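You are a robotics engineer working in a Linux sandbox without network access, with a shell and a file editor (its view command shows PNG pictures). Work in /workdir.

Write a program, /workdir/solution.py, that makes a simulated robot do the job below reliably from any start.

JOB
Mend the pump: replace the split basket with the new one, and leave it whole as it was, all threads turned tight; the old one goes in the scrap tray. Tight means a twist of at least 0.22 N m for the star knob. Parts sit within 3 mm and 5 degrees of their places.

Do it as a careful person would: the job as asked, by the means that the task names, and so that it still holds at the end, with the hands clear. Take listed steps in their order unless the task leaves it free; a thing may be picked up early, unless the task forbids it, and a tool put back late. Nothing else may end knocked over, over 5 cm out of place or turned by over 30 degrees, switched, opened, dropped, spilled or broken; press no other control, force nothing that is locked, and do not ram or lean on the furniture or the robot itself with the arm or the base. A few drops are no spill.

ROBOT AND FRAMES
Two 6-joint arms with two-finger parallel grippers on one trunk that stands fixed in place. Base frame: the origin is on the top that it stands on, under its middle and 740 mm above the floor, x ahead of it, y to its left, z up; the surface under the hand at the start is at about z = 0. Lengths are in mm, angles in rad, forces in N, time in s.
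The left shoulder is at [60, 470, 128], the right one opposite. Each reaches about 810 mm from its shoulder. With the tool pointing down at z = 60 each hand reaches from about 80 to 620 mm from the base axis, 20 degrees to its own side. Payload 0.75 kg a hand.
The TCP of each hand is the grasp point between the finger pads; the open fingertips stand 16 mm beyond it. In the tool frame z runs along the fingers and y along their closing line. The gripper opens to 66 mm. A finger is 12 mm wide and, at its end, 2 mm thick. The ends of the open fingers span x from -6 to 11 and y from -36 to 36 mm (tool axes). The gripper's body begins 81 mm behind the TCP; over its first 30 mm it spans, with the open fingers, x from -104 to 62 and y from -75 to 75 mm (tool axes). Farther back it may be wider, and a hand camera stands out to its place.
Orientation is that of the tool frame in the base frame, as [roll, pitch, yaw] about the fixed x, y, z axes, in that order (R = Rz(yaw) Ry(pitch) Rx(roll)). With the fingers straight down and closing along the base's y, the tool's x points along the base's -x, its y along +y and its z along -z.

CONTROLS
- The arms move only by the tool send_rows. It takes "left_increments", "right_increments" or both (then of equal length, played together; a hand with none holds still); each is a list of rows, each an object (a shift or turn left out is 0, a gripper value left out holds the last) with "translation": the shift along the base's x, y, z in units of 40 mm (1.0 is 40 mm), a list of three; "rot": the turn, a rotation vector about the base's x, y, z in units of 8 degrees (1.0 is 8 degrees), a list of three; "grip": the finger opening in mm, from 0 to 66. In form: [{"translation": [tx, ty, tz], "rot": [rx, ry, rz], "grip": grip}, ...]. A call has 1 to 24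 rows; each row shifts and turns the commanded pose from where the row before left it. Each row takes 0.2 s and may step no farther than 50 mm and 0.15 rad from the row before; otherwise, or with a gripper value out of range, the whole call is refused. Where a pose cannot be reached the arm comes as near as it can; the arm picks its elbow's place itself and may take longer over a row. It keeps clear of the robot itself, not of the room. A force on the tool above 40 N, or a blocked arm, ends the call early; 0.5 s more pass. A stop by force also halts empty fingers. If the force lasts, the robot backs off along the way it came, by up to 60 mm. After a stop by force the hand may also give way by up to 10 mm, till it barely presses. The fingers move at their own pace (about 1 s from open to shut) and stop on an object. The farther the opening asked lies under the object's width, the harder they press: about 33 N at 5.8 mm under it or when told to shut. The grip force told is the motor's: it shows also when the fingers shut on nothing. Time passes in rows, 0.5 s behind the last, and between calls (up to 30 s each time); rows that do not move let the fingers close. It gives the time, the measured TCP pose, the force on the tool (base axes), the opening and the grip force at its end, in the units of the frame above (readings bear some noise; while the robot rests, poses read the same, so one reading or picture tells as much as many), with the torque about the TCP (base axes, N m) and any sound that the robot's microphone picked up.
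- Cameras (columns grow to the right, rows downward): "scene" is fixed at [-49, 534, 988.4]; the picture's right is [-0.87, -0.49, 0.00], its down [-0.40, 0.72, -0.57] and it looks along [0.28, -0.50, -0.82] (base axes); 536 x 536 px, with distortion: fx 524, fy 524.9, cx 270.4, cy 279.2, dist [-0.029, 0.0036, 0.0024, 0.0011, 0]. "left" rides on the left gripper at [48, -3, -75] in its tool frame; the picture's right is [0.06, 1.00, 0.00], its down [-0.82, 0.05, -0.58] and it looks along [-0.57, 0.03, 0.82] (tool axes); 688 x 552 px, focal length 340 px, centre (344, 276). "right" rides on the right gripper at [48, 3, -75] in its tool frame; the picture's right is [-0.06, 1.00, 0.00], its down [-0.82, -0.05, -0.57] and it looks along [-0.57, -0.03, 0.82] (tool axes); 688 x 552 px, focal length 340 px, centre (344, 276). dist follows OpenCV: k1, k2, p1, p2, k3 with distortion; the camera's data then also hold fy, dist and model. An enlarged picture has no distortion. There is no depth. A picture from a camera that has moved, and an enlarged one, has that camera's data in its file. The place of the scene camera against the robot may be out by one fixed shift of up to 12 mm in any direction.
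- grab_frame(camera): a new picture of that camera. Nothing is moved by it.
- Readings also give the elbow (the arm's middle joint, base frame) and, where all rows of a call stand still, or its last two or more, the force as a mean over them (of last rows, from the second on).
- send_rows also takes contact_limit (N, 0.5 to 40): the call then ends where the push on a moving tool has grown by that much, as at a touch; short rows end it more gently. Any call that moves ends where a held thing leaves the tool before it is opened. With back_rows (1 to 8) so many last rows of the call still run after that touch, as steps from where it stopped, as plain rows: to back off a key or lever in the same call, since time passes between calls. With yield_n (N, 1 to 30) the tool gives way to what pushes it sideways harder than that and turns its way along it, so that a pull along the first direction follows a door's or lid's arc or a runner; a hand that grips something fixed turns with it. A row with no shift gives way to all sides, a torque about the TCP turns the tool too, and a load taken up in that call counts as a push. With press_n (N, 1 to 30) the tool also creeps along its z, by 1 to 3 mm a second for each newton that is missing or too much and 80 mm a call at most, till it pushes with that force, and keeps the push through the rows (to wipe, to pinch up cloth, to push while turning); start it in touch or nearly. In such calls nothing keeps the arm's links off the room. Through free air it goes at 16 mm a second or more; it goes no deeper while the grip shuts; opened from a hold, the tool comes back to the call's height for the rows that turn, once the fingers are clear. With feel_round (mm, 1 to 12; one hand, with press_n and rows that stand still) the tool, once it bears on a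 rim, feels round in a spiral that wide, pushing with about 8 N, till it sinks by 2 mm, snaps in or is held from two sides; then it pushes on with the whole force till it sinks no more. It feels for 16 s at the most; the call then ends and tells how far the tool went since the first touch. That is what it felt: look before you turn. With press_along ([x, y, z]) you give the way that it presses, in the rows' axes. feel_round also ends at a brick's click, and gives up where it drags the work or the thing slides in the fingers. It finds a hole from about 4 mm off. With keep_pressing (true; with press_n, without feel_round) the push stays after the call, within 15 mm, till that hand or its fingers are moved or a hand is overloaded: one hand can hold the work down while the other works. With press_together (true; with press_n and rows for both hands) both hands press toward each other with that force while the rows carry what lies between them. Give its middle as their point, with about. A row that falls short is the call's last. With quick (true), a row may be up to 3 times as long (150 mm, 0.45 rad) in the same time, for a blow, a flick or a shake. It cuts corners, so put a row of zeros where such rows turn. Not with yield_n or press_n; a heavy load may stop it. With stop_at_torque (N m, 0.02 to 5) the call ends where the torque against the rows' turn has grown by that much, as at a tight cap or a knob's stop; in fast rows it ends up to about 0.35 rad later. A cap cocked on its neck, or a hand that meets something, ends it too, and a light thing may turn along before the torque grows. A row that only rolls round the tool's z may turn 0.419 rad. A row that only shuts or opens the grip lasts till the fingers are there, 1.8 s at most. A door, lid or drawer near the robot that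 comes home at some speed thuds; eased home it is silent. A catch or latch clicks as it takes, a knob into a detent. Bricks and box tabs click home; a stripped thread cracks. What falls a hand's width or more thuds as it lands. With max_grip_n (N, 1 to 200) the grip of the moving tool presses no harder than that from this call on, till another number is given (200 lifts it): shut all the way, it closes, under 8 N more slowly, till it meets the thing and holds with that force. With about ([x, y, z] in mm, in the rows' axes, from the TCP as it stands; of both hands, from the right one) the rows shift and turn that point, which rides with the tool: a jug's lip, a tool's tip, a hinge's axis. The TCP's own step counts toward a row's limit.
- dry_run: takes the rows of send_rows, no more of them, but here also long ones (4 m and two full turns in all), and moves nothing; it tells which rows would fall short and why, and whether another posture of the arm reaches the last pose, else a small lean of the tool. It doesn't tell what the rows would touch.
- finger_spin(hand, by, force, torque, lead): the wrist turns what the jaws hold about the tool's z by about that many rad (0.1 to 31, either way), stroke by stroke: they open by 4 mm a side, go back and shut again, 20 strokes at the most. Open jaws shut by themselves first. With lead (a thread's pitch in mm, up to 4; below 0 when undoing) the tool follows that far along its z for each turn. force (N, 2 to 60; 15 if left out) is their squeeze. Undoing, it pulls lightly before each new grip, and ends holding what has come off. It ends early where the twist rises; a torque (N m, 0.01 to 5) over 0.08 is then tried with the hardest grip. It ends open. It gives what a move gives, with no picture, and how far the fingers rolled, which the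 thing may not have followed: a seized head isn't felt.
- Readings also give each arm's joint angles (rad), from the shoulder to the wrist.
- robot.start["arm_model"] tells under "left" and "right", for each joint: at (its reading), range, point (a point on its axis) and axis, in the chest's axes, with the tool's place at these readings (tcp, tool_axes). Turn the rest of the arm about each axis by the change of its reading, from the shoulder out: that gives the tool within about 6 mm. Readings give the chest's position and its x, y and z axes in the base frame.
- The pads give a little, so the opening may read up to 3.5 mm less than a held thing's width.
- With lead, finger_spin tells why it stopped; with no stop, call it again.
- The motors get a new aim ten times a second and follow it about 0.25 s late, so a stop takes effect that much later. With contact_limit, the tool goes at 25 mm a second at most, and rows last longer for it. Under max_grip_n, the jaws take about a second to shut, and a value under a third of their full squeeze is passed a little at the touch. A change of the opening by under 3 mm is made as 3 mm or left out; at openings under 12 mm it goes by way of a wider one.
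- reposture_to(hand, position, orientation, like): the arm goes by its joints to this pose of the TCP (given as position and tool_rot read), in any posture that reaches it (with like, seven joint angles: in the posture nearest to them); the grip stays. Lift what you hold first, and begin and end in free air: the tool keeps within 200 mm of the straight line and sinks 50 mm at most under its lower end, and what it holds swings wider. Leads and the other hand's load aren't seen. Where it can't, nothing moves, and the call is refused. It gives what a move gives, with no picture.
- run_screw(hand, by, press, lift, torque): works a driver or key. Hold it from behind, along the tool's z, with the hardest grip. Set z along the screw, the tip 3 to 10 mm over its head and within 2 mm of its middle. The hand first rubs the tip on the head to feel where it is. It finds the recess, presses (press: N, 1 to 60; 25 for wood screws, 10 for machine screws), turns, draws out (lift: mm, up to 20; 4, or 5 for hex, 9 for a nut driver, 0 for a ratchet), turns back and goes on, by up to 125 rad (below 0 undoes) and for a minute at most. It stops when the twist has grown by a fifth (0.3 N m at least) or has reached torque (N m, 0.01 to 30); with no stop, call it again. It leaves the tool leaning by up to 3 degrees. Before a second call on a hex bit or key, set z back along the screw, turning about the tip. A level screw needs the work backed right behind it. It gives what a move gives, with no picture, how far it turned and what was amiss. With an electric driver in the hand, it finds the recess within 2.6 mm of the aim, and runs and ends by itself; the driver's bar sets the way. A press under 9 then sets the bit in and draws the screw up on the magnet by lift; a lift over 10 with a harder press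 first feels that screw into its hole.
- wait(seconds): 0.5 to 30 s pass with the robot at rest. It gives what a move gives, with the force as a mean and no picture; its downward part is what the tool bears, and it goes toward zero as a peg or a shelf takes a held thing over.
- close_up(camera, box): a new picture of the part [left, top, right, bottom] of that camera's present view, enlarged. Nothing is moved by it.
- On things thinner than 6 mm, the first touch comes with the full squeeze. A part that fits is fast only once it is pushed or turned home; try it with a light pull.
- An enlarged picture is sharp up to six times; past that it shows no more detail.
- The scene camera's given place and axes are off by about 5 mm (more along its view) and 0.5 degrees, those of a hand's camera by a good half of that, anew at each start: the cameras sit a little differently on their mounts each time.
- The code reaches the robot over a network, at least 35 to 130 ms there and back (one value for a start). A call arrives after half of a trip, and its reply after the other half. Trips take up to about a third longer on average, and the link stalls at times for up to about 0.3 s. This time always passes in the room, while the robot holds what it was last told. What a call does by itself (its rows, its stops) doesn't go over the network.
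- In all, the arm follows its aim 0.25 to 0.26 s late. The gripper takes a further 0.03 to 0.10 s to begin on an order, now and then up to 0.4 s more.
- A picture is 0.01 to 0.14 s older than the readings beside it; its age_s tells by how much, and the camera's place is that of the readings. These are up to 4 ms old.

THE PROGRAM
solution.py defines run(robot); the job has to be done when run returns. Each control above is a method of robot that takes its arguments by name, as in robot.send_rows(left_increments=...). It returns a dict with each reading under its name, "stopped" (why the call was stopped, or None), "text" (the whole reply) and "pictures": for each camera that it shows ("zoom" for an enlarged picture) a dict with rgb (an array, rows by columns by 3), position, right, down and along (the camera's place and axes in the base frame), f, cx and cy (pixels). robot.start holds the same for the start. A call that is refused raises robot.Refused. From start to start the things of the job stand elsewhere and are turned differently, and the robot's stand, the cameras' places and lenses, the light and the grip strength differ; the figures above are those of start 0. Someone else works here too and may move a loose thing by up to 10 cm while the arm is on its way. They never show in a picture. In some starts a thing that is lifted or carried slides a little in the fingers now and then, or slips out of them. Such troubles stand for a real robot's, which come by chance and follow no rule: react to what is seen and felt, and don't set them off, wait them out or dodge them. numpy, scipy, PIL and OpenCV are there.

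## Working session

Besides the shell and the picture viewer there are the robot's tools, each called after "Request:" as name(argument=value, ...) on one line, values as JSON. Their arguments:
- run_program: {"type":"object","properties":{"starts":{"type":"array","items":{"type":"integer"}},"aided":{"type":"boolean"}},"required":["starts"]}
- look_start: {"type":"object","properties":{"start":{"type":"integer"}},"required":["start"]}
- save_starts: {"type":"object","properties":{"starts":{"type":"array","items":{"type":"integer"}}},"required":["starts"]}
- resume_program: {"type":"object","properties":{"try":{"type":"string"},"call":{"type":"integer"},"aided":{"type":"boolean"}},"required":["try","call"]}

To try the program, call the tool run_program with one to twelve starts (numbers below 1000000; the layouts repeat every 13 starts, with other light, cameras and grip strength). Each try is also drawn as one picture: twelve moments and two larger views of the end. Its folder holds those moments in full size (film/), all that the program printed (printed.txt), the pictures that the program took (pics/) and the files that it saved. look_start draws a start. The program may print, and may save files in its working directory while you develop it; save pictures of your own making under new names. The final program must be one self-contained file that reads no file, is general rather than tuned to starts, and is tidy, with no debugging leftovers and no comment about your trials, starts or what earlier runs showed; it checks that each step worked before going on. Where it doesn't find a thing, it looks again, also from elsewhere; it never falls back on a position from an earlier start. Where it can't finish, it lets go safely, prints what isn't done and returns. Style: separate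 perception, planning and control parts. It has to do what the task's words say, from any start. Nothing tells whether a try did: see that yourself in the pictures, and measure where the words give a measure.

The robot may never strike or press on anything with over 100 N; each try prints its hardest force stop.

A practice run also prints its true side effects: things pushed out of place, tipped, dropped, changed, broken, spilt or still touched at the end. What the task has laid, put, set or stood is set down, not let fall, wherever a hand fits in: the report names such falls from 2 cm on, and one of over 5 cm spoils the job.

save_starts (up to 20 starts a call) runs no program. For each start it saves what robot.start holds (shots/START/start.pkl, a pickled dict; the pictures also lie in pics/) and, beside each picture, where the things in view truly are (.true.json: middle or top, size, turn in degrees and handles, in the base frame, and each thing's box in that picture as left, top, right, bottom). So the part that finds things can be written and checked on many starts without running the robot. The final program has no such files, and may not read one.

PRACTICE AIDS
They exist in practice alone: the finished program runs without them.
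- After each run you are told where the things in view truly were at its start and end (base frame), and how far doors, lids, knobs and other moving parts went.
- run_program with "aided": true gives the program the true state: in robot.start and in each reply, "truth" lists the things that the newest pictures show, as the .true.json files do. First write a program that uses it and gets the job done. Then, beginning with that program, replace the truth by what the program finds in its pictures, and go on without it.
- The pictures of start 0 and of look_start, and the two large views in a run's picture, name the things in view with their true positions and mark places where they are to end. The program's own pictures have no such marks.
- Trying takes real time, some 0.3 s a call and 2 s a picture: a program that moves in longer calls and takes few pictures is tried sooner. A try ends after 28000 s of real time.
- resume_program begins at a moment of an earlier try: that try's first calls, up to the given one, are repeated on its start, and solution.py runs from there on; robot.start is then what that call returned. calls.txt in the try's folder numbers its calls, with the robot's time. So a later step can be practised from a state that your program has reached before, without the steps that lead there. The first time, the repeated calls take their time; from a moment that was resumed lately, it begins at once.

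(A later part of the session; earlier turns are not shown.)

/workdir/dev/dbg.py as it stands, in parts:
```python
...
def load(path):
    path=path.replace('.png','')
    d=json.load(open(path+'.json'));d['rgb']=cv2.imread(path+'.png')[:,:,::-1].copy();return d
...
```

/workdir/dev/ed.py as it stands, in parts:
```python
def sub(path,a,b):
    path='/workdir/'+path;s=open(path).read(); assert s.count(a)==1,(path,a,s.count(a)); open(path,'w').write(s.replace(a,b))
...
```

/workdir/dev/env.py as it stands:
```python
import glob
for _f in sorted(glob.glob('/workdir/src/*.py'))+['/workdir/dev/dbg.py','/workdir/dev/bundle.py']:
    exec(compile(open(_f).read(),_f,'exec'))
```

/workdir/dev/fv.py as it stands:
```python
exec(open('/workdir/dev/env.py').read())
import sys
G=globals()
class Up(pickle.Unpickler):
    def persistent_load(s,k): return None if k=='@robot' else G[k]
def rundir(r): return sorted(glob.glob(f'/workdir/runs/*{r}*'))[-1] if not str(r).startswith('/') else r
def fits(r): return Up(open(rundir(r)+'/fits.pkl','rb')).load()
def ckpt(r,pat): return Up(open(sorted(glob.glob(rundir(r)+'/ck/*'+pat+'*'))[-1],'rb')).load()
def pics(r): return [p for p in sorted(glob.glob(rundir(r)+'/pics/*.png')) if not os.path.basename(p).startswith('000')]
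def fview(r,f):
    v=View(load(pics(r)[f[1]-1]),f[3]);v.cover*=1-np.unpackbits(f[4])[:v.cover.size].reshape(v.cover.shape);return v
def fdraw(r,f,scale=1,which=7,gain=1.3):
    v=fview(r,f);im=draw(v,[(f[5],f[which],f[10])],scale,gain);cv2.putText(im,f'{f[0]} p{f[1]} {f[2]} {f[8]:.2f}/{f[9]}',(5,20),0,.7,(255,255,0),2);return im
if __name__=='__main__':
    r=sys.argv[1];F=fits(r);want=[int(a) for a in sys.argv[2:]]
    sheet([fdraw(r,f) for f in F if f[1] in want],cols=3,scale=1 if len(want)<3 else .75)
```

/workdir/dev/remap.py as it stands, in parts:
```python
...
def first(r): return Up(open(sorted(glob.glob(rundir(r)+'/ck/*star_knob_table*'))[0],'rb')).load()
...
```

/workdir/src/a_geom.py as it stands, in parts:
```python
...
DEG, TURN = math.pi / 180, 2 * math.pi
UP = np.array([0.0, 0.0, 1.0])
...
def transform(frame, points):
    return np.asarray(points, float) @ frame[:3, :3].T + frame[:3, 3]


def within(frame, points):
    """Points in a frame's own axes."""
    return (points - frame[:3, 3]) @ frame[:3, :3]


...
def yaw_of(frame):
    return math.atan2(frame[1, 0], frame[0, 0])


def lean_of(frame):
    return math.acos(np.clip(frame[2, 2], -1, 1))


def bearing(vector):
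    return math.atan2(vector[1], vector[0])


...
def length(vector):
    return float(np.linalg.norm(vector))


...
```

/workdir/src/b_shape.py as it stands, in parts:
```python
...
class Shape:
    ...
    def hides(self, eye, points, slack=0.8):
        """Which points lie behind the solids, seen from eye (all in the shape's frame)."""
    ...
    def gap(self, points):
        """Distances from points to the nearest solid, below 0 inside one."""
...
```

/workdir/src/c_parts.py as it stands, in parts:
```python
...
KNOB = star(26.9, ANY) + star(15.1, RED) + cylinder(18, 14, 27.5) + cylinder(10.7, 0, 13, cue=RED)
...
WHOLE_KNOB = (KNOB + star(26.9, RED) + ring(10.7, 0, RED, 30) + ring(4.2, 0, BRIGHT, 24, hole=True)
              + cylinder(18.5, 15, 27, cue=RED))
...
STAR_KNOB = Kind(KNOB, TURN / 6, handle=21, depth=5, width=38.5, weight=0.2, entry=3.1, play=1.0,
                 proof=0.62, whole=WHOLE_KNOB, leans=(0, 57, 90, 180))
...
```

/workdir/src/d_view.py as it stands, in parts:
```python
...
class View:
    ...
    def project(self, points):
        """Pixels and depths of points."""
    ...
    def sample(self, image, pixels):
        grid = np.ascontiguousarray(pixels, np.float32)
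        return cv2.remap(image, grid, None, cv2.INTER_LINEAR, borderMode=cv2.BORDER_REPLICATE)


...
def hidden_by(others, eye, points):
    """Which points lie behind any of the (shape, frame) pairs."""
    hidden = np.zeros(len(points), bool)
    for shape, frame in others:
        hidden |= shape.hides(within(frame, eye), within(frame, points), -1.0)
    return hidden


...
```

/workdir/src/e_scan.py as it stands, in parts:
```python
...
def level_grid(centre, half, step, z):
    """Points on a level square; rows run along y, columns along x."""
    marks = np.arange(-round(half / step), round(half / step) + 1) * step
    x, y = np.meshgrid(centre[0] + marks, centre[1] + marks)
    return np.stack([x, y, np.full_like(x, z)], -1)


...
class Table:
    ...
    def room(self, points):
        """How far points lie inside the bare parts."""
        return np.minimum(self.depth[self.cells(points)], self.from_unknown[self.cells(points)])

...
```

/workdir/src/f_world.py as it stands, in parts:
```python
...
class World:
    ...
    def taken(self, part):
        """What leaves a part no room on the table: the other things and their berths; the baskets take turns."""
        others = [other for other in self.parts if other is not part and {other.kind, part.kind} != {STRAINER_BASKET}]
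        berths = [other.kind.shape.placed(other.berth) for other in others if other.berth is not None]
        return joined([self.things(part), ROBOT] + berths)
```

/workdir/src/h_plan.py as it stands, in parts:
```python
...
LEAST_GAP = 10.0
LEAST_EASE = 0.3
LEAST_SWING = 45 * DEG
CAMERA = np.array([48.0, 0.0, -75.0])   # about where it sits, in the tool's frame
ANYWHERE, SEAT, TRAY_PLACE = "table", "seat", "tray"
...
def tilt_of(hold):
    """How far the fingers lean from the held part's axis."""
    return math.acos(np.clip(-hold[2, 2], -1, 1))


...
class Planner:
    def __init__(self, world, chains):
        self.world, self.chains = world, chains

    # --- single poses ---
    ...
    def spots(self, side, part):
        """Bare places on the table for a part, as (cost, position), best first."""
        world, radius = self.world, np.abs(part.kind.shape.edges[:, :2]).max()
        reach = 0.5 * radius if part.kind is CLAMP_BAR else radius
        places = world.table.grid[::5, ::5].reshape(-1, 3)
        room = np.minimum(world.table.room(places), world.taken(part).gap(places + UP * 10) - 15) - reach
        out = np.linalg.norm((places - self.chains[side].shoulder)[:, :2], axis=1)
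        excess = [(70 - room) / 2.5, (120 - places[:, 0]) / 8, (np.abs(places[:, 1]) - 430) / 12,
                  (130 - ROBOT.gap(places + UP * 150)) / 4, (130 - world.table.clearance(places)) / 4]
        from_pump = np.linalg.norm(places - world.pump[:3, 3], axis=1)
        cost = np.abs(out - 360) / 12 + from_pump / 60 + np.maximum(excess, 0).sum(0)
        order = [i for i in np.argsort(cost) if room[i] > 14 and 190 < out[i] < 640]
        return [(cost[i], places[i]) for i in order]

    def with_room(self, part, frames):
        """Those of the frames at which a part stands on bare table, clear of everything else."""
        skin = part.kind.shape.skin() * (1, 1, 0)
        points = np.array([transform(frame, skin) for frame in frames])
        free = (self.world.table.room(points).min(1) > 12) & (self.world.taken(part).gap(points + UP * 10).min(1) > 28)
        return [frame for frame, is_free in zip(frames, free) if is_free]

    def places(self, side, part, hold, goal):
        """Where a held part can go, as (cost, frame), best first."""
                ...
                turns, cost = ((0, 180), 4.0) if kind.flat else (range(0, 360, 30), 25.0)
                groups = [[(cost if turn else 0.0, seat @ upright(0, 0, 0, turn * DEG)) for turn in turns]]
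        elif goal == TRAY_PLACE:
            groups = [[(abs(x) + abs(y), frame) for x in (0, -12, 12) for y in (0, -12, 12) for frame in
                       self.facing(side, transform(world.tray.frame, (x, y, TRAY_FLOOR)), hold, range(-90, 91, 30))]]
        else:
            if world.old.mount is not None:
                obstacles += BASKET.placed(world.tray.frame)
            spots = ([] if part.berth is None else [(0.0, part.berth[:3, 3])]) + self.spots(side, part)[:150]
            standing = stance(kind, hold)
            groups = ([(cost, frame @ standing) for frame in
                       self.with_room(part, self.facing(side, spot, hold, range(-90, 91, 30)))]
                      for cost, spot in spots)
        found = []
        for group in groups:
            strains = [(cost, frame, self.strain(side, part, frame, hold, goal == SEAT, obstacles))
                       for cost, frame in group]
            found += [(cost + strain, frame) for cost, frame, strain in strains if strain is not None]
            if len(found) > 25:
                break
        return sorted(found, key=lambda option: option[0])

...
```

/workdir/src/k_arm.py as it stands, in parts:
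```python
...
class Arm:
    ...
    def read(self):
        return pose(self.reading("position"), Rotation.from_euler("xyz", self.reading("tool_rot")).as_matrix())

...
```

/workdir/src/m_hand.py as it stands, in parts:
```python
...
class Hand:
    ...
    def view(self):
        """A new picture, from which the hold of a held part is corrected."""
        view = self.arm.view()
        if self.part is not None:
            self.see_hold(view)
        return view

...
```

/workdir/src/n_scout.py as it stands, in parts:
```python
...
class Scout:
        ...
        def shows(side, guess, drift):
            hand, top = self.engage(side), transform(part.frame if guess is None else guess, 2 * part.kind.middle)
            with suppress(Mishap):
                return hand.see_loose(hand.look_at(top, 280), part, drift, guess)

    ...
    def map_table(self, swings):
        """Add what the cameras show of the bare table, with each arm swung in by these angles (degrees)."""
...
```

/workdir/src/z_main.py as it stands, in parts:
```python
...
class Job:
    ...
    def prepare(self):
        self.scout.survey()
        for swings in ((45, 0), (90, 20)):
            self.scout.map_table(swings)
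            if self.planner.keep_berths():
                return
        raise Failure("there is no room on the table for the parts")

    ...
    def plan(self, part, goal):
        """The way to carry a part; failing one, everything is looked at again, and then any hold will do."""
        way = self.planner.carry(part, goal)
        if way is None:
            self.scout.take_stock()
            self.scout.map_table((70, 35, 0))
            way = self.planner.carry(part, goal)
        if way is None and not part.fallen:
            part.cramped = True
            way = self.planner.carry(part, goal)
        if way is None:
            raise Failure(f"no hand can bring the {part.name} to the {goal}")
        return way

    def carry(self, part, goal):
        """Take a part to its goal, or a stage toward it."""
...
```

```bash
cd /workdir && cat dev/ed.py; cat > /tmp/e1.py <<'E'
exec(open('/workdir/dev/ed.py').read())
sub('h_plan','LEAST_EASE = 0.3\n','SPACING, LEAST_SPACING = 28.0, 14.0     # between things on the table\nLEAST_EASE = 0.3\n')
sub('h_plan','        self.world, self.chains = world, chains\n','        self.world, self.chains, self.spacing = world, chains, SPACING\n')
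sub('h_plan','''"""Bare places on the table for a part, as (cost, position), best first."""''','''"""Bare places on the table for a part, as (cost, position), its berth and then the best first."""''')
sub('h_plan','''if room[i] > 14 and 190 < out[i] < 640]
        return [(cost[i], places[i]) for i in order]''','''if room[i] > self.spacing - 14 and 190 < out[i] < 640]
        return ([] if part.berth is None else [(0.0, part.berth[:3, 3])]) + [(cost[i], places[i]) for i in order]''')
sub('h_plan','''"""Those of the frames at which a part stands on bare table, clear of everything else."""''','''"""Those of the frames, all at one spot, at which a part stands on bare table, clear of everything else."""''')
sub('h_plan','''        free = (self.world.table.room(points).min(1) > 12) & (self.world.taken(part).gap(points + UP * 10).min(1) > 28)
''','''        kept = part.berth is not None and length((frames[0] - part.berth)[:2, 3]) < 1
        free = self.world.taken(part).gap(points + UP * 10).min(1) > (LEAST_SPACING if kept else self.spacing)
        free &= self.world.table.room(points).min(1) > (4 if kept else 12)
''')
sub('h_plan','''            spots = ([] if part.berth is None else [(0.0, part.berth[:3, 3])]) + self.spots(side, part)[:150]
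''','')
sub('h_plan','''                      for cost, spot in spots)
''','''                      for cost, spot in self.spots(side, part)[:150])
''')
sub('z_main','''        for swings in ((45, 0), (90, 20)):
            self.scout.map_table(swings)
''','''        for swings, spacing in (((45, 0), SPACING), ((90, 20), SPACING), ((), LEAST_SPACING)):
            self.scout.map_table(swings)
            self.planner.spacing = spacing
''')
sub('z_main','''failing one, everything is looked at again, and then any hold will do."""''','''failing one, all is looked at again, and then any spot and hold will do."""''')
sub('z_main','''        if way is None and not part.fallen:
            part.cramped = True
''','''        if way is None:
            self.planner.spacing, part.cramped = LEAST_SPACING, True
''')
E
python3 /tmp/e1.py; cat > /tmp/p145.py <<'E'
exec(open('/workdir/dev/fv.py').read().split("if __name__")[0])
def brief(f): return None if f is None else np.round(np.r_[f[:3,3],math.degrees(yaw_of(f)),math.degrees(lean_of(f))],1)
for ck in ('0036*','0329*','0368_failed*'):
    n,J=Up(open(glob.glob('/workdir/runs/037_start145/ck/'+ck)[0],'rb')).load();W,P=J.world,J.planner;P.spacing=SPACING
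    c=P.carry(W.old,TRAY_PLACE);print('  carry',None if c is None else (c.cost,c.side,tilt_of(c.hold)/DEG,brief(c.relay)))
E
python3 /tmp/p145.py; grep -A1 "INSPECT" runs/03[237]_*/notes.txt | grep "star knob" | cut -c1-190; sed -n 1,228p src/d_view.py
```

```text
def sub(path,a,b):
    path='/workdir/'+path;s=open(path).read(); assert s.count(a)==1,(path,a,s.count(a)); open(path,'w').write(s.replace(a,b))
def cut(path,a,b,new):
    path='/workdir/'+path;s=open(path).read(); assert s.count(a)==1,(path,a,s.count(a));i=s.index(a);j=s.index(b,i+1) if b else len(s);open(path,'w').write(s[:i]+new+s[j:])
runs/032_start116/notes.txt-  88     star knob believed [355.  240.1  21.4 -24.2  56.1] true [([87.0, 122.0, 237.0], -83.0, 0), ([352.0, 239.0, 20.0], -25.0, 56)]
runs/032_start116/notes.txt- 112     star knob believed [390.6 262.   18.  141.4  56.6] true [([87.0, 122.0, 237.0], -83.0, 0), ([386.0, 263.0, 20.0], -38.0, 56)]
runs/032_start116/notes.txt- 143      star knob believed [279.3 418.9  13.5  10.1   0. ] true [([87.0, 122.0, 237.0], -83.0, 0), ([276.0, 419.0, 15.0], 70.0, 0)]
runs/032_start116/notes.txt- 193     star knob believed None true [([860.0, -763.0, -724.0], -110.0, 56), ([276.0, 419.0, 15.0], 70.0, 0)]
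runs/032_start116/notes.txt- 195     star knob believed [483.5 313.6  12.3 -25.5  55. ] true [([860.0, -763.0, -724.0], -110.0, 56), ([276.0, 419.0, 15.0], 70.0, 0)]
runs/032_start118/notes.txt- 108     star knob believed [ 337.4  479.    15.3 -146.   178.9] true []
runs/032_start118/notes.txt- 130     star knob believed [ 283.2  392.3   15.6 -167.4  178.6] true [([99.0, 103.0, 237.0], -92.0, 0), ([288.0, 391.0, 15.0], -107.0, 180)]
runs/032_start118/notes.txt- 158      star knob believed [ 215.6  298.9   16.3 -145.3   56.4] true [([99.0, 103.0, 237.0], -92.0, 0), ([219.0, 297.0, 16.0], 95.0, 56)]
runs/032_start118/notes.txt- 186     star knob believed [494.7  17.2  12.5  33.4  56. ] true [([99.0, 103.0, 237.0], -92.0, 0), ([149.0, 302.0, 15.0], 99.0, 180)]
runs/032_start118/notes.txt- 197      star knob believed [ 144.8  303.8   16.  -141.   178.7] true [([99.0, 103.0, 237.0], -92.0, 0), ([149.0, 302.0, 15.0], 99.0, 180)]
runs/032_start118/notes.txt- 222     star knob believed None true [([99.0, 103.0, 237.0], -92.0, 0), ([151.0, 282.0, 15.0], 99.0, 180)]
runs/032_start118/notes.txt- 231     star knob believed None true [([99.0, 103.0, 237.0], -92.0, 0), ([151.0, 282.0, 15.0], 99.0, 180)]
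runs/032_start118/notes.txt- 237     star knob believed [256.4  56.3 190.6 -50.6  97.2] true [([99.0, 103.0, 237.0], -92.0, 0), ([151.0, 282.0, 15.0], 99.0, 180)]
runs/032_start119/notes.txt- 217     star knob believed [ 410.5   53.2   25.7 -175.9  178.2] true [([413.0, 50.0, 15.0], 2.0, 180), ([416.0, -543.0, 15.0], 122.0, 0)]
runs/032_start119/notes.txt- 247      star knob believed [201.9 138.4  16.8  68.2  56.4] true [([202.0, 140.0, 16.0], 5.0, 56), ([416.0, -543.0, 15.0], 122.0, 0)]
runs/032_start119/notes.txt- 277      star knob believed [199.  143.6  13.4  15.3   0. ] true [([199.0, 144.0, 15.0], 14.0, 0), ([416.0, -543.0, 15.0], 122.0, 0)]
runs/032_start122/notes.txt- 182     star knob believed None true [([179.0, 368.0, 16.0], 94.0, 56), ([396.0, -39.0, 15.0], -53.0, 0)]
runs/032_start122/notes.txt- 185     star knob believed None true [([179.0, 368.0, 16.0], 94.0, 56), ([396.0, -39.0, 15.0], -53.0, 0)]
runs/032_start122/notes.txt- 188     star knob believed None true [([179.0, 368.0, 16.0], 94.0, 56), ([396.0, -39.0, 15.0], -53.0, 0)]
runs/032_start122/notes.txt- 192     star knob believed None true [([179.0, 368.0, 16.0], 94.0, 56), ([396.0, -39.0, 15.0], -53.0, 0)]
runs/032_start122/notes.txt- 194     star knob believed None true [([179.0, 368.0, 16.0], 94.0, 56), ([396.0, -39.0, 15.0], -53.0, 0)]
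runs/032_start122/notes.txt- 210     star knob believed None true [([179.0, 368.0, 16.0], 94.0, 56), ([396.0, -39.0, 15.0], -53.0, 0)]
runs/032_start122/notes.txt- 213     star knob believed None true [([179.0, 368.0, 16.0], 94.0, 56), ([396.0, -39.0, 15.0], -53.0, 0)]
runs/032_start122/notes.txt- 218     star knob believed None true [([179.0, 368.0, 16.0], 94.0, 56), ([396.0, -39.0, 15.0], -53.0, 0)]
runs/032_start123/notes.txt- 521     star knob believed [ 560.2 -126.2   16.1  178.1  178.2] true [([559.0, -122.0, 15.0], 58.0, 180)]
runs/032_start123/notes.txt- 552      star knob believed [ 514.  -195.5   16.4 -176.8   57.3] true [([544.0, -498.0, 15.0], -122.0, 0), ([512.0, -191.0, 16.0], -175.0, 56)]
runs/032_start123/notes.txt- 583      star knob believed [ 400.5 -360.1   13.5   42.7    0. ] true [([401.0, -357.0, 15.0], -136.0, 0)]
runs/032_start126/notes.txt-  84     star knob believed [ 212.4  293.3   20.9 -117.7  178.6] true [([100.0, 83.0, 237.0], -88.0, 0), ([211.0, 295.0, 15.0], -118.0, 180)]
runs/032_start126/notes.txt- 106     star knob believed [ 211.1  273.6   19.4 -176.4  179.6] true [([100.0, 83.0, 237.0], -88.0, 0), ([209.0, 275.0, 15.0], -116.0, 180)]
runs/032_start126/notes.txt- 134      star knob believed [282.4 442.8  22.4 128.1  90.4] true [([100.0, 83.0, 237.0], -88.0, 0), ([279.0, 445.0, 20.0], 130.0, 90)]
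runs/032_start126/notes.txt- 146     star knob believed [220.7 438.   27.6 170.5  91.8] true [([100.0, 83.0, 237.0], -88.0, 0), ([220.0, 439.0, 20.0], -177.0, 90)]
runs/032_start126/notes.txt- 154      star knob believed [220.7 438.   27.6 170.5  91.8] true [([100.0, 83.0, 237.0], -88.0, 0), ([220.0, 439.0, 20.0], -177.0, 90)]
runs/032_start126/notes.txt- 162      star knob believed [220.7 438.   27.6 170.5  91.8] true [([100.0, 83.0, 237.0], -88.0, 0), ([220.0, 439.0, 20.0], -177.0, 90)]
runs/032_start126/notes.txt- 169      star knob believed [220.7 438.   27.6 170.5  91.8] true [([100.0, 83.0, 237.0], -88.0, 0), ([220.0, 439.0, 20.0], -177.0, 90)]
runs/032_start126/notes.txt- 171      star knob believed [220.7 438.   27.6 170.5  91.8] true [([100.0, 83.0, 237.0], -88.0, 0), ([220.0, 439.0, 20.0], -177.0, 90)]
runs/032_start126/notes.txt- 177      star knob believed [220.7 438.   27.6 170.5  91.8] true [([100.0, 83.0, 237.0], -88.0, 0), ([220.0, 439.0, 20.0], -177.0, 90)]
runs/032_start126/notes.txt- 179      star knob believed [220.7 438.   27.6 170.5  91.8] true [([100.0, 83.0, 237.0], -88.0, 0), ([220.0, 439.0, 20.0], -177.0, 90)]
runs/032_start128/notes.txt- 172     star knob believed [ 189.5 -205.6   20.1 -151.1  178.2] true [([190.0, -203.0, 15.0], 150.0, 180), ([316.0, 464.0, 15.0], -62.0, 0)]
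runs/032_start128/notes.txt- 202      star knob believed [ 289.7 -184.    18.7 -120.7   60.4] true [([289.0, -182.0, 16.0], 5.0, 60), ([316.0, 464.0, 15.0], -62.0, 0)]
runs/032_start128/notes.txt- 231      star knob believed [ 300.5 -199.3   13.4   33.9    0. ] true [([299.0, -196.0, 15.0], -26.0, 0), ([316.0, 464.0, 15.0], -62.0, 0)]
runs/032_start128/notes.txt- 744      star knob believed [280.5 -58.3  13.4   0.2   0. ] true [([279.0, -56.0, 15.0], -60.0, 0), ([244.0, 42.0, 237.0], 127.0, 0)]
runs/033_start129/notes.txt- 498     star knob believed [281.7 267.5  13.4  -3.5   0. ] true [([236.0, 297.0, 15.0], -1.0, 0), ([278.0, 266.0, 15.0], -4.0, 0)]
runs/033_start129/notes.txt- 523     star knob believed [294.5 462.7  13.4  62.3   0. ] true [([236.0, 297.0, 15.0], -1.0, 0), ([290.0, 462.0, 15.0], 2.0, 0)]
runs/033_start131/notes.txt- 138     star knob believed [ 451.2  212.8   19.2 -176.3  176.8] true [([459.0, 214.0, 15.0], -117.0, 180)]
runs/033_start131/notes.txt- 168      star knob believed [304.8 361.   16.3  94.4  56.4] true [([312.0, 364.0, 16.0], 157.0, 56), ([388.0, 382.0, 15.0], -9.0, 0)]
runs/033_start131/notes.txt- 190     star knob believed [ 302.9  429.2   17.3 -124.4  177.9] true []
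runs/033_start131/notes.txt- 204     star knob believed [269.3 472.6  15.2 179.2 177.5] true [([277.0, 474.0, 15.0], 178.0, 180), ([388.0, 382.0, 15.0], -9.0, 0)]
runs/033_start131/notes.txt- 235      star knob believed [307.2 359.6  16.8  68.6  56.5] true [([314.0, 362.0, 16.0], 6.0, 56), ([388.0, 382.0, 15.0], -9.0, 0)]
runs/033_start131/notes.txt- 263      star knob believed [295.5 379.9  13.4  -0.3   0. ] true [([302.0, 382.0, 15.0], 120.0, 0), ([388.0, 382.0, 15.0], -9.0, 0)]
runs/033_start132/notes.txt- 137     star knob believed None true [([341.0, -15.0, 237.0], -146.0, 0), ([2387.0, -1025.0, -720.0], 134.0, 90)]
runs/033_start132/notes.txt- 140     star knob believed None true [([341.0, -15.0, 237.0], -146.0, 0)]
runs/033_start133/notes.txt- 134     star knob believed [ 620.    25.9    8.6 -130.   179. ] true []
runs/033_start135/notes.txt- 138     star knob believed [462.1  57.7  19.5  35.7  91. ] true [([102.0, -32.0, 237.0], -85.0, 0), ([458.0, 58.0, 20.0], 27.0, 90)]
runs/033_start135/notes.txt- 172      star knob believed [ 182.   164.5   17.3 -156.7   56.5] true [([102.0, -32.0, 237.0], -85.0, 0), ([177.0, 165.0, 16.0], -157.0, 56)]
runs/033_start135/notes.txt- 200      star knob believed [160.7 180.   13.4  10.4   0. ] true [([102.0, -32.0, 237.0], -85.0, 0), ([157.0, 180.0, 15.0], -170.0, 0)]
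runs/033_start135/notes.txt- 251     star knob believed [375.7  -4.5  18.7 -44.   91.4] true [([370.0, -5.0, 20.0], -50.0, 90), ([157.0, 180.0, 15.0], -170.0, 0)]
runs/033_start135/notes.txt- 283      star knob believed [400.6 396.1  21.4  64.2  57.9] true [([400.0, 398.0, 16.0], 66.0, 60), ([157.0, 180.0, 15.0], -170.0, 0)]
runs/033_start135/notes.txt- 307     star knob believed [ 320.   335.6   17.3 -171.6  178.6] true []
runs/033_start135/notes.txt- 333      star knob believed [413.2 403.   20.8 101.5  55.6] true [([412.0, 405.0, 16.0], 102.0, 56), ([157.0, 180.0, 15.0], -170.0, 0)]
runs/033_start135/notes.txt- 362      star knob believed [380.1 400.8  13.4  38.9   0. ] true [([378.0, 402.0, 15.0], -141.0, 0), ([157.0, 180.0, 15.0], -170.0, 0)]
runs/033_start137/notes.txt- 159     star knob believed [ 395.6  143.5   20.3 -107.1   55.6] true [([169.0, -131.0, 237.0], -39.0, 0), ([391.0, 146.0, 20.0], 14.0, 56)]
runs/033_start137/notes.txt- 187      star knob believed [421.9 397.9  13.4  40.5   0. ] true [([169.0, -131.0, 237.0], -39.0, 0), ([415.0, 402.0, 15.0], 162.0, 0)]
runs/033_start139/notes.txt-  88     star knob believed None true [([100.0, 83.0, 237.0], -88.0, 0), ([211.0, 142.0, 186.0], -27.0, 0)]
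runs/033_start139/notes.txt-  90     star knob believed [213.  139.1 187.2  32.9   2.3] true [([100.0, 83.0, 237.0], -88.0, 0), ([211.0, 142.0, 186.0], -27.0, 0)]
runs/033_start139/notes.txt- 121      star knob believed [ 60.1 199.6  13.4  57.3   0. ] true [([100.0, 83.0, 237.0], -88.0, 0), ([58.0, 202.0, 15.0], -62.0, 0)]
runs/033_start140/notes.txt- 480     star knob believed [ 453.5 -323.4   17.7 -176.   179.1] true [([58.0, -202.0, 15.0], -30.0, 0), ([451.0, -327.0, 15.0], -117.0, 180)]
runs/033_start140/notes.txt- 511      star knob believed [ 408.6 -374.3   16.2  146.5   57.1] true [([58.0, -202.0, 15.0], -30.0, 0), ([405.0, -378.0, 16.0], 82.0, 57)]
runs/033_start140/notes.txt- 541      star knob believed [ 399.9 -360.1   13.4    7.9    0. ] true [([58.0, -202.0, 15.0], -30.0, 0), ([397.0, -364.0, 15.0], 127.0, 0)]
runs/033_start140/notes.txt- 565     star knob believed [ 600.5 -415.    19.8  -78.3   55.4] true [([58.0, -202.0, 15.0], -30.0, 0), ([599.0, -420.0, 16.0], 97.0, 56)]
runs/033_start140/notes.txt- 595      star knob believed [ 401.5 -357.9   13.4   56.2    0. ] true [([58.0, -202.0, 15.0], -30.0, 0), ([399.0, -362.0, 15.0], -124.0, 0)]
runs/037_start163/notes.txt- 198     star knob believed [ 172.8 -143.3   12.9 -103.4   53.2] true [([175.0, -150.0, 20.0], -108.0, 90), ([253.0, 104.0, 15.0], -96.0, 0)]


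# =============================================================================
# Perception: fitting a shape to a picture
# =============================================================================


class View:
    """A picture, with the pose that its camera is believed to have."""

    FAR = 1e5

    def __init__(self, picture, frame=None):
        self.rgb = picture["rgb"]
        self.height, self.width = self.rgb.shape[:2]
        self.focal = np.array([picture["f"], picture.get("fy", picture["f"])])
        self.centre = np.array([picture["cx"], picture["cy"]]) - 0.5
        self.dist = picture.get("dist")
        if frame is None:
            axes = np.column_stack([picture[name] for name in ("right", "down", "along")])
            frame = pose(picture["position"], Rotation.from_matrix(axes).as_matrix())
        self.frame = frame
        self.cover = np.full((self.height, self.width), self.FAR, np.float32)   # the depth past which nothing shows
        smooth = cv2.GaussianBlur(self.rgb.astype(np.float32), (0, 0), 0.7)
        red, green, blue = cv2.split(smooth + 12)
        self.layers = cv2.merge([np.sqrt((red + green + blue) / 3) / 4,
                                 (red - green) / (red + green) * 1.6,
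                                 (green - blue) / (green + blue) * 1.6])

    @property
    def eye(self):
        return self.frame[:3, 3]

    def project(self, points):
        """Pixels and depths of points."""
        local = within(self.frame, points)
        depth = local[..., 2]
        plane = local[..., :2] / np.maximum(depth, 1.0)[..., None]
        if self.dist is not None:
            k1, k2, p1, p2, k3 = self.dist
            x, y = np.clip(plane[..., 0], -1.5, 1.5), np.clip(plane[..., 1], -1.5, 1.5)
            r2 = x * x + y * y
            gain = 1 + r2 * (k1 + r2 * (k2 + r2 * k3))
            plane = np.stack([x * gain + 2 * p1 * x * y + p2 * (r2 + 2 * x * x),
                              y * gain + p1 * (r2 + 2 * y * y) + 2 * p2 * x * y], -1)
        return plane * self.focal + self.centre, depth

    def shows(self, points, margin=4):
        """Which points fall in the picture, clear of its blocked parts."""
        pixel, depth = self.project(points)
        inside = ((depth > 15) & (pixel.min(-1) >= margin)
                  & (pixel[..., 0] < self.width - margin) & (pixel[..., 1] < self.height - margin))
        pixel = np.where(inside[..., None], pixel, 0).astype(int)
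        return inside & (depth < self.cover[pixel[..., 1], pixel[..., 0]])

    def block(self, points, margin=0.0):
        """Block what lies behind the convex outline of points, widened by margin mm."""
        pixels, depth = self.project(points)
        if depth.min() > 15:
            outline = cv2.convexHull(np.round(np.clip(pixels, -5000, 5000)).astype(np.int32))
            cover = cv2.fillConvexPoly(self.cover.copy(), outline, depth.min() - margin)
            thickness = 1 + min(250, round(2 * margin * self.focal[0] / depth.min()))
            cv2.polylines(cover, [outline], True, depth.min() - margin, thickness)
            self.cover = np.minimum(self.cover, cover)

    def changed_since(self, earlier):
        """This view, with all blocked that looks as it did in an earlier one from the same place."""
        unlike = np.linalg.norm(cv2.blur(self.layers - earlier.layers, (3, 3)), axis=-1) > 0.25
        unlike = cv2.morphologyEx(unlike.astype(np.uint8), cv2.MORPH_OPEN, np.ones((3, 3)))
        news = copy(self)
        news.cover = self.cover * cv2.dilate(unlike, np.ones((19, 19)))
        return news

    def sample(self, image, pixels):
        grid = np.ascontiguousarray(pixels, np.float32)
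        return cv2.remap(image, grid, None, cv2.INTER_LINEAR, borderMode=cv2.BORDER_REPLICATE)


def in_sight(shape, edges, eye):
    """Which edge points the shape itself lets be seen; coloured ones count on its outline only."""
    seen = ~shape.hides(eye, edges[:, :3])
    coloured = np.isin(edges[:, 9], (RED, YELLOW))
    if coloured.any():
        beside = edges[coloured, :3] + 3 * edges[coloured, 6:9]
        seen[coloured] &= ~shape.hides(2 * beside - eye, beside)
    return seen


def hidden_by(others, eye, points):
    """Which points lie behind any of the (shape, frame) pairs."""
    hidden = np.zeros(len(points), bool)
    for shape, frame in others:
        hidden |= shape.hides(within(frame, eye), within(frame, points), -1.0)
    return hidden


def visible_edges(view, shape, frame, others=()):
    """The shape's edge points that the view should show; others are (shape, frame) in the way."""
    eye = within(frame, view.eye)
    edges = shape.edges_from(eye)
    points = transform(frame, edges[:, :3])
    keep = view.shows(points) & in_sight(shape, edges, eye) & ~hidden_by(others, view.eye, points)
    edges = edges[keep]
    pixels, _ = view.project(points[keep])
    ahead, _ = view.project(transform(frame, edges[:, :3] + 0.5 * edges[:, 3:6]))
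    scale = 0.5 * view.focal[0] / np.maximum(view.project(points[keep])[1], 1)
    return edges[np.linalg.norm(ahead - pixels, axis=1) > 0.2 * scale]


def edge_pixels(view, edges, frame):
    """Pixels of edge points, and the unit normals there that point off their faces."""
    pixels, _ = view.project(transform(frame, edges[:, :3]))
    tangent = view.project(transform(frame, edges[:, :3] + 0.5 * edges[:, 3:6]))[0] - pixels
    out = view.project(transform(frame, edges[:, :3] + 0.5 * edges[:, 6:9]))[0] - pixels
    normal = np.c_[tangent[:, 1], -tangent[:, 0]] / np.maximum(np.linalg.norm(tangent, axis=1), 1e-9)[:, None]
    return pixels, normal * np.where((normal * out).sum(1) < 0, -1, 1)[:, None]


def contrast(slope, cues):
    """How strongly the slopes of the three layers (last axis) speak for the cues."""
    light, red, yellow = slope[..., 0], slope[..., 1], slope[..., 2]
    by_cue = [np.sqrt(light ** 2 + red ** 2 + yellow ** 2), -light, -red, -yellow, light]
    return np.choose(np.asarray(cues, int), by_cue)


def find_edges(view, pixels, normals, cues, reach):
    """Search along each normal; gives the offset of the likeliest edge and its weight."""
    count = int(reach) + 3
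    steps = np.arange(-count, count + 1)
    grid = pixels[:, None] + steps[None, :, None] * normals[:, None]
    sideways = np.c_[-normals[:, 1], normals[:, 0]][:, None]
    profile = np.mean([view.sample(view.layers, grid + s * sideways) for s in (-2, -1, 0, 1, 2)], axis=0)
    slope = contrast((profile[:, 2:] - profile[:, :-2]) / 2, cues[:, None])
    left, middle, right = slope[:, :-2], slope[:, 1:-1], slope[:, 2:]
    offset = steps[2:-2] + np.clip(0.5 * (left - right) / np.minimum(left - 2 * middle + right, -1e-9), -0.5, 0.5)
    strength = np.where((middle > np.maximum(left, 0)) & (middle >= right), middle, 0)
    weight = np.clip((strength - 0.012) / 0.03, 0, 1)
    best = np.argmax(weight * np.sqrt(strength) * np.exp(-2 * (offset / reach) ** 2), axis=1)
    index = np.arange(len(pixels))
    return offset[index, best], weight[index, best]


@dataclass
class Fit:
    frame: np.ndarray        # the fitted pose
    information: np.ndarray  # what the picture alone tells about a nudge about the pivot
    support: float           # share of the expected edge points that were found in place
    count: int               # number of expected edge points

    @property
    def merit(self):
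        """High where the match is unlikely to be one by chance."""
        return self.support ** 3 * math.sqrt(self.count)

    def is_good(self, support=0.6, count=24):
        return self.support >= support and self.count >= count


def fit_shape(view, shape, frame, doubt, pivot=None, others=(), reach=12.0, start=None):
    """Move shape from frame until its edges match the picture's.

    doubt is the covariance of frame as a nudge about pivot; start is a better first guess.
    """
    pivot = frame[:3, 3] if pivot is None else pivot
    prior = np.linalg.inv(doubt)
    change = np.zeros(6)
    if start is not None:
        motion = start @ inverse(frame)
        change = np.r_[transform(motion, pivot) - pivot, rotation_vector(motion[:3, :3])]
    probes = np.diag([0.05, 0.05, 0.05, 3e-4, 3e-4, 3e-4])
    information, support, count = np.zeros((6, 6)), 0.0, 0
    for search in [r for r in (32, 24, 16, 12, 8, 6, 4) if r <= reach] + [3, 2.5, 2.5]:
        now = nudge(change, pivot) @ frame
        edges = visible_edges(view, shape, now, others)
        if len(edges) < 8:
            return Fit(frame, np.zeros((6, 6)), 0.0, len(edges))
        pixels, normals = edge_pixels(view, edges, now)
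        offset, weight = find_edges(view, pixels, normals, edges[:, 9], search)
        jacobian = np.column_stack([
            ((view.project(transform(nudge(change + probe, pivot) @ frame, edges[:, :3]))[0] - pixels)
             * normals).sum(1) / probe.sum() for probe in probes])
        step = np.zeros(6)
        for tolerance in (search, search / 2, search / 3, search / 3):
            trust = weight / (1 + ((offset - jacobian @ step) / tolerance) ** 2) ** 2 / (0.7 + search / 3) ** 2
            information = jacobian.T @ (trust[:, None] * jacobian)
            step = np.linalg.solve(information + prior, jacobian.T @ (trust * offset) - prior @ change)
        change += step
        support = float(np.mean((weight > 0.2) & (np.abs(offset - jacobian @ step) < 1.2)))
        count = len(edges)
    return Fit(nudge(change, pivot) @ frame, information, support, count)


def best_shifts(view, shape, frame, radius, others=(), keep=3):
    """Poses near frame at which the outline, slid up to radius pixels over the picture, matches best, with scores."""
    edges = visible_edges(view, shape, frame, others)
    if len(edges) < 8:
        return []
    edges = edges[::1 + len(edges) // 250]
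    pixels, normals = edge_pixels(view, edges, frame)
    layers = cv2.GaussianBlur(view.layers, (0, 0), 2.5)
    steps = np.arange(-(radius // 3), radius // 3 + 1) * 3.0
    shifts = np.stack(np.meshgrid(steps, steps), -1).reshape(-1, 2)
    grid = pixels[:, None] + shifts[None]
    slope = view.sample(layers, grid + 3 * normals[:, None]) - view.sample(layers, grid - 3 * normals[:, None])
    depth = view.project(transform(frame, edges[:, :3]).mean(0))[1]
    free = view.sample(view.cover, grid) > depth
    answers = np.clip(contrast(slope, edges[:, 9:]), -0.1, 0.3) * free
    score = answers.mean(0).reshape(len(steps), -1).astype(np.float32)
    peaks = np.flatnonzero(score >= cv2.dilate(score, np.ones((5, 5))))
    return [(score.flat[i], shifted(frame, view.frame[:3, :2] @ shifts[i] * depth / view.focal[0]))
            for i in peaks[np.argsort(-score.flat[peaks])[:keep]]]


def best_of(fits):
    """The fit that explains most, where one that shows little of the shape counts for less."""
    most = max(fit.count for fit in fits)
    return max(fits, key=lambda fit: fit.support * min(fit.count, 0.8 * most))


def search_shape(view, shape, frame, doubt, pivot=None, others=(), radius=45):
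    """Like fit_shape, for a frame that may be out by up to radius pixels and turned in the picture."""
    middle = transform(frame, shape.edges[:, :3].mean(0))
    ray = (middle - view.eye) / length(middle - view.eye)
    turns = min(2, int(math.sqrt(ray @ doubt[3:, 3:] @ ray) / (2 * DEG))) if radius > 24 else 0
    guesses = [guess for turn in range(-turns, turns + 1) for guess in
               best_shifts(view, shape, nudge(np.r_[0, 0, 0, ray * turn * 4.5 * DEG], middle) @ frame, radius, others)]
    starts = [None] + [start for _, start in sorted(guesses, key=lambda guess: -guess[0])[:3 + turns]]
    return best_of([fit_shape(view, shape, frame, doubt, pivot, others, 12, start) for start in starts])Traceback (most recent call last):
  File "/tmp/e1.py", line 2, in <module>
    sub('h_plan','LEAST_EASE = 0.3\n','SPACING, LEAST_SPACING = 28.0, 14.0     # between things on the table\nLEAST_EASE = 0.3\n')
    ~~~^^^^^^^^^^^^^^^^^^^^^^^^^^^^^^^^^^^^^^^^^^^^^^^^^^^^^^^^^^^^^^^^^^^^^^^^^^^^^^^^^^^^^^^^^^^^^^^^^^^^^^^^^^^^^^^^^^^^^^^^^^^
  File "<string>", line 2, in sub
FileNotFoundError: [Errno 2] No such file or directory: '/workdir/h_plan'
Traceback (most recent call last):
  File "/tmp/p145.py", line 4, in <module>
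    n,J=Up(open(glob.glob('/workdir/runs/037_start145/ck/'+ck)[0],'rb')).load();W,P=J.world,J.planner;P.spacing=SPACING
                                                                                                                ^^^^^^^
NameError: name 'SPACING' is not defined
```

```bash
cd /workdir && sed -i "s/sub('h_plan'/sub('src\/h_plan.py'/; s/sub('z_main'/sub('src\/z_main.py'/" /tmp/e1.py && python3 /tmp/e1.py && python3 /tmp/p145.py; awk 'length>120{print FILENAME": "FNR}' src/*.py; cat dev/inject.py dev/drops.py; grep -n "def hides" -A22 src/b_shape.py
```

```text
  carry (np.float64(66.98026267588372), 'right', 24.000000000000004, array([160.,   0.,   0.,   0.,   0.]))
  carry (np.float64(66.97979150205754), 'right', 24.000000000000004, array([160.,   0.,   0.,   0.,   0.]))
  carry (np.float64(66.98441422384656), 'right', 24.000000000000004, array([160.,   0.,   0.,   0.,   0.]))
# dev only: lets a carried part go at a random moment
DROP=dict(when=lambda part:True,armed=False,rng=np.random.default_rng())
_hover=Hand.hover
def hover(s,places,on_pump):
    DROP['armed']=DROP['when'](s.part);DROP['name']=s.part.name
    try: return _hover(s,places,on_pump)
    finally: DROP['armed']=False
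Hand.hover=hover
_send=Arm.send
def send(s,steps,grip=None,**o):
    if not DROP['armed'] or len(steps)<4: return _send(s,steps,grip,**o)
    DROP['armed']=False
    k=int(DROP["rng"].integers(1,min(len(steps)-2,9)))
    rows=[{"translation":[float(v) for v in x[:3]/40],"rot":[float(v) for v in x[3:]/(8*DEG)]} for x in steps[:k+4]]
    rows[k]['grip']=min(66.,s.opening+20)
    at=s.aim[:3,3]+sum(x[:3] for x in steps[:k+1]);note('DROP',DROP['name'],'row',k,'of',len(steps),'at',at,'v',steps[k][:3]*5)
    for f in range(0,len(rows),24): s.reply=s.robot.send_rows(**{f"{s.side}_increments":rows[f:f+24]})
    s.aim=None;s.grip(0)
    raise Mishap('the held thing left the tool')
Arm.send=send
_view=Arm.view
def view(s):
    if time.time()-T0>3600: raise Failure('dev: out of real time')
    return _view(s)
Arm.view=view
DROP['when']=lambda part:DROP['rng'].random()<(0.3 if part.kind is STAR_KNOB else 0.5)
def main(R): whole(fresh(R))
44:    def hides(self, eye, points, slack=0.8):
45-        """Which points lie behind the solids, seen from eye (all in the shape's frame)."""
46-        hidden = np.zeros(len(points), bool)
47-
48-        def slab(start, ray, low, high):
49-            ray = np.where(np.abs(ray) < 1e-9, 1e-9, ray)
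50-            a, b = (low + slack - start) / ray, (high - slack - start) / ray
51-            return np.minimum(a, b), np.maximum(a, b)
52-
53-        for c in self.cylinders:
54-            start, ray = within(c.frame, points), (eye - points) @ c.frame[:3, :3]
55-            a = (ray[:, :2] ** 2).sum(1) + 1e-9
56-            b = (start[:, :2] * ray[:, :2]).sum(1)
57-
58-            def inside(radius):
59-                root = np.sqrt(np.maximum(b * b - a * ((start[:, :2] ** 2).sum(1) - radius ** 2), 0))
60-                return (-b - root) / a, (-b + root) / a
61-
62-            (low, high), (near, far) = slab(start[:, 2], ray[:, 2], c.bottom, c.top), inside(c.radius - slack)
63-            enter, leave = np.maximum(np.maximum(low, near), 0), np.minimum(np.minimum(high, far), 1)
64-            blocked = enter < leave
65-            if c.bore:
66-                near, far = inside(c.bore + slack)
```

```bash
cd /workdir && cat > /tmp/k1.py <<'E'
exec(open('/workdir/dev/fv.py').read().split("if __name__")[0])
import re,time
def brief(f): return None if f is None else np.round(np.r_[transform(f,STAR_KNOB.middle),math.degrees(bearing(f[:3,2])),math.degrees(lean_of(f))]).astype(int).tolist()
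def red_overlap(view, frame, others):
    points = transform(frame, STAR_KNOB.middle) + level_grid((0, 0), 36, 1.5, 0).reshape(-1, 3) @ view.frame[:3, :3].T
    points = points[view.shows(points) & ~hidden_by(others, view.eye, points)]
    if len(points)<10: return 0
    red = view.sample(view.layers, view.project(points)[0][None])[0, :, 1] > 0.3
    covered = KNOB.hides(within(frame, view.eye), within(frame, 2 * points - view.eye), -0.8)
    return (red & covered).sum() / max(1, (red | covered).sum())
for d in sorted(glob.glob('/workdir/runs/03[2347]_*')):
    if not os.path.exists(d+'/fits.pkl'): continue
    L=open(d+'/notes.txt').read().split('\n');T={}
    for a,b in zip(L,L[1:]):
        if 'INSPECT' in a and 'star knob believed' in b: T[int(a.split()[0])]=b.split('true')[1]
    if not T: continue
    F=[f for f in fits(d) if f[2]=='free' and f[5] is WHOLE_KNOB and f[0] in T]
    for n in sorted({f[0] for f in F}):
        fs=[f for f in F if f[0]==n]
        try: v=fview(d,fs[0])
        except Exception as e: continue
        print(d[-12:],n,[int(t) for t in re.findall(r', (\d+)\)',T[n])],' | '.join('%.2f %.2f %d'%(f[8],red_overlap(v,f[7],f[10]),brief(f[7])[4]) for f in sorted(fs,key=lambda f:-f[8]**3*f[9]**.5)))
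E
python3 /tmp/k1.py
```

```text
032_start116 88 [0, 56] 0.74 0.92 56 | 0.64 0.90 52 | 0.62 0.64 85 | 0.58 0.87 60
032_start116 112 [0, 56] 0.86 0.93 57 | 0.57 0.89 9 | 0.55 0.93 50 | 0.56 0.86 177
032_start116 143 [0, 0] 0.93 0.92 4 | 0.94 0.92 4 | 0.92 0.92 4 | 0.69 0.92 174
032_start116 193 [56, 0] 0.51 0.00 99 | 0.45 0.00 2 | 0.39 0.00 68 | 0.31 0.00 3
032_start116 195 [56, 0] 0.62 0.00 55 | 0.56 0.00 56 | 0.57 0.00 55 | 0.47 0.00 4
032_start118 108 [] 0.80 0.91 179 | 0.80 0.91 179 | 0.68 0.90 40 | 0.00 0.91 9
032_start118 130 [0, 180] 0.81 0.91 179 | 0.80 0.91 179 | 0.79 0.91 179 | 0.00 0.92 6
032_start118 158 [0, 56] 0.84 0.91 56 | 0.58 0.89 55 | 0.55 0.84 49 | 0.54 0.91 3
032_start118 186 [0, 180] 0.76 0.00 56 | 0.68 0.00 56 | 0.56 0.00 178 | 0.41 0.00 175
032_start118 197 [0, 180] 0.80 0.90 179 | 0.80 0.90 179 | 0.54 0.90 44 | 0.00 0.90 5
032_start118 222 [0, 180] 0.32 0.00 60 | 0.31 0.00 57 | 0.28 0.00 2 | 0.22 0.00 178
032_start118 231 [0, 180] 0.51 0.00 93 | 0.41 0.00 57 | 0.34 0.00 55 | 0.29 0.00 95
032_start118 237 [0, 180] 0.62 0.00 97 | 0.80 0.00 179 | 0.50 0.00 95 | 0.45 0.00 94
032_start119 217 [180, 0] 0.84 0.93 178 | 0.75 0.94 51 | 0.65 0.89 44 | 0.00 0.93 5
032_start119 247 [56, 0] 0.91 0.91 56 | 0.60 0.89 11 | 0.57 0.91 13 | 0.55 0.90 12
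032_start119 277 [0, 0] 0.88 0.90 3 | 0.87 0.90 3 | 0.68 0.91 176 | 0.68 0.91 176
032_start122 182 [56, 0] 0.78 0.00 180 | 0.43 0.20 6 | 0.37 0.00 65 | 0.37 0.20 57
032_start122 185 [56, 0] 0.51 0.00 91 | 0.52 0.00 91 | 0.59 0.00 176 | 0.44 0.00 57
032_start122 188 [56, 0] 0.47 0.00 19 | 0.39 0.24 92 | 0.37 0.18 8 | 0.36 0.22 64
032_start122 192 [56, 0] 0.53 0.00 87 | 0.49 0.00 87 | 0.45 0.00 3 | 0.46 0.00 58
032_start122 194 [56, 0] 0.65 0.00 4 | 0.52 0.00 2 | 0.40 0.00 90 | 0.35 0.00 97
032_start122 210 [56, 0] 0.37 0.00 58 | 0.36 0.00 60 | 0.32 0.00 58 | 0.31 0.00 1
032_start122 213 [56, 0] 0.39 0.00 90 | 0.38 0.00 6 | 0.33 0.00 177 | 0.24 0.00 3
032_start122 218 [56, 0] 0.44 0.00 1 | 0.33 0.00 58 | 0.28 0.00 179 | 0.25 0.27 96
032_start123 521 [180] 0.84 0.91 178 | 0.63 0.86 82 | 0.62 0.87 53 | 0.00 0.86 0
032_start123 552 [0, 56] 0.88 0.90 57 | 0.62 0.86 8 | 0.55 0.86 53 | 0.52 0.87 64
032_start123 583 [0] 0.87 0.91 10 | 0.87 0.91 10 | 0.87 0.91 10 | 0.67 0.91 48
032_start126 84 [0, 180] 0.67 0.90 179 | 0.67 0.90 178 | 0.66 0.92 48 | 0.00 0.91 4
032_start126 106 [0, 180] 0.69 0.89 180 | 0.58 0.89 49 | 0.00 0.89 1 | 0.00 0.89 1
032_start126 134 [0, 90] 0.73 0.91 90 | 0.56 0.82 56 | 0.51 0.68 6 | 0.49 0.71 62
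032_start126 146 [0, 90] 0.64 0.91 92 | 0.60 0.50 91 | 0.44 0.76 3 | 0.43 0.77 55
032_start126 154 [0, 90] 0.45 0.00 92 | 0.43 0.00 90 | 0.40 0.00 4 | 0.41 0.00 88
032_start126 162 [0, 90] 0.52 0.78 6 | 0.49 0.44 61 | 0.41 0.61 92 | 0.39 0.55 7
032_start126 169 [0, 90] 0.53 0.00 2 | 0.45 0.00 57 | 0.39 0.00 55 | 0.32 0.00 0
032_start126 171 [0, 90] 0.60 0.00 62 | 0.60 0.00 62 | 0.67 0.00 9 | 0.55 0.00 63
032_start126 177 [0, 90] 0.51 0.00 73 | 0.47 0.00 95 | 0.46 0.00 68 | 0.67 0.00 180
032_start126 179 [0, 90] 0.46 0.00 64 | 0.43 0.00 64 | 0.33 0.00 4 | 0.31 0.00 4
032_start128 172 [180, 0] 0.64 0.90 178 | 0.63 0.90 178 | 0.58 0.89 54 | 0.00 0.90 3
032_start128 202 [60, 0] 0.85 0.91 60 | 0.60 0.88 64 | 0.59 0.90 7 | 0.48 0.86 83
032_start128 231 [0, 0] 0.85 0.90 1 | 0.85 0.90 1 | 0.85 0.90 0 | 0.61 0.90 49
032_start128 744 [0, 0] 0.92 0.90 1 | 0.92 0.90 1 | 0.71 0.91 178 | 0.71 0.92 178
033_start129 498 [0, 0] 0.92 0.93 3 | 0.91 0.92 3 | 0.68 0.92 47 | 0.65 0.93 172
033_start129 523 [0, 0] 0.88 0.92 7 | 0.87 0.90 5 | 0.69 0.85 39 | 0.63 0.91 165
033_start131 138 [180] 0.75 0.89 177 | 0.69 0.90 54 | 0.64 0.90 56 | 0.00 0.90 1
033_start131 168 [56, 0] 0.87 0.91 56 | 0.54 0.88 8 | 0.53 0.85 51 | 0.52 0.90 3
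033_start131 190 [] 0.87 0.91 178 | 0.86 0.91 178 | 0.77 0.91 57 | 0.00 0.91 11
033_start131 204 [180, 0] 0.82 0.90 178 | 0.82 0.90 178 | 0.77 0.84 0 | 0.57 0.88 51
033_start131 235 [56, 0] 0.90 0.93 57 | 0.55 0.89 55 | 0.51 0.84 51 | 0.49 0.83 3
033_start131 263 [0, 0] 0.88 0.90 3 | 0.88 0.90 2 | 0.69 0.92 174 | 0.65 0.91 50
033_start133 134 [] 0.94 0.88 179 | 0.92 0.88 178 | 0.72 0.83 96 | 0.63 0.84 57
033_start135 138 [0, 90] 0.96 0.91 91 | 0.72 0.74 91 | 0.71 0.89 12 | 0.62 0.82 59
033_start135 172 [0, 56] 0.93 0.91 56 | 0.59 0.90 9 | 0.59 0.90 8 | 0.54 0.90 173
033_start135 200 [0, 0] 0.89 0.89 2 | 0.89 0.89 1 | 0.89 0.89 1 | 0.65 0.89 178
033_start135 251 [90, 0] 0.83 0.88 91 | 0.68 0.88 56 | 0.61 0.81 5 | 0.62 0.77 58
033_start135 283 [60, 0] 0.78 0.86 58 | 0.54 0.82 52 | 0.51 0.83 90 | 0.51 0.88 83
033_start135 307 [] 0.82 0.86 179 | 0.72 0.89 48 | 0.63 0.89 50 | 0.00 0.89 2
033_start135 333 [56, 0] 0.85 0.87 56 | 0.59 0.88 52 | 0.54 0.81 87 | 0.49 0.81 5
033_start135 362 [0, 0] 0.87 0.90 8 | 0.84 0.90 10 | 0.84 0.90 10 | 0.64 0.90 46
033_start137 159 [0, 56] 0.79 0.92 56 | 0.56 0.90 85 | 0.51 0.89 59 | 0.50 0.87 85
033_start137 187 [0, 0] 0.86 0.90 2 | 0.85 0.91 1 | 0.68 0.84 37 | 0.61 0.90 177
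033_start139 90 [0, 0] 0.81 0.88 2 | 0.80 0.91 3 | 0.80 0.91 3 | 0.80 0.91 3
033_start139 121 [0, 0] 0.87 0.92 3 | 0.86 0.91 3 | 0.85 0.92 3 | 0.64 0.91 177
033_start140 480 [0, 180] 0.75 0.88 179 | 0.70 0.90 48 | 0.65 0.87 50 | 0.00 0.88 0
033_start140 511 [0, 57] 0.85 0.92 57 | 0.59 0.88 11 | 0.56 0.86 47 | 0.53 0.91 179
033_start140 541 [0, 0] 0.85 0.90 2 | 0.65 0.90 179 | 0.65 0.90 179 | 0.60 0.88 46
033_start140 565 [0, 56] 0.80 0.90 55 | 0.56 0.86 93 | 0.53 0.83 84 | 0.52 0.81 59
033_start140 595 [0, 0] 0.83 0.90 1 | 0.64 0.90 51 | 0.64 0.89 176 | 0.62 0.89 176
034_start145 259 [90, 0] 0.92 0.63 90 | 0.58 0.57 53 | 0.58 0.59 57 | 0.54 0.59 175
034_start145 289 [0, 0] 0.87 0.91 3 | 0.87 0.91 3 | 0.74 0.86 34 | 0.72 0.84 37
034_start146 604 [0, 0] 0.94 0.90 7 | 0.94 0.90 7 | 0.68 0.90 172 | 0.68 0.90 173
037_start163 198 [90, 0] 0.66 0.78 53 | 0.61 0.74 57 | 0.57 0.78 4 | 0.52 0.70 174
```

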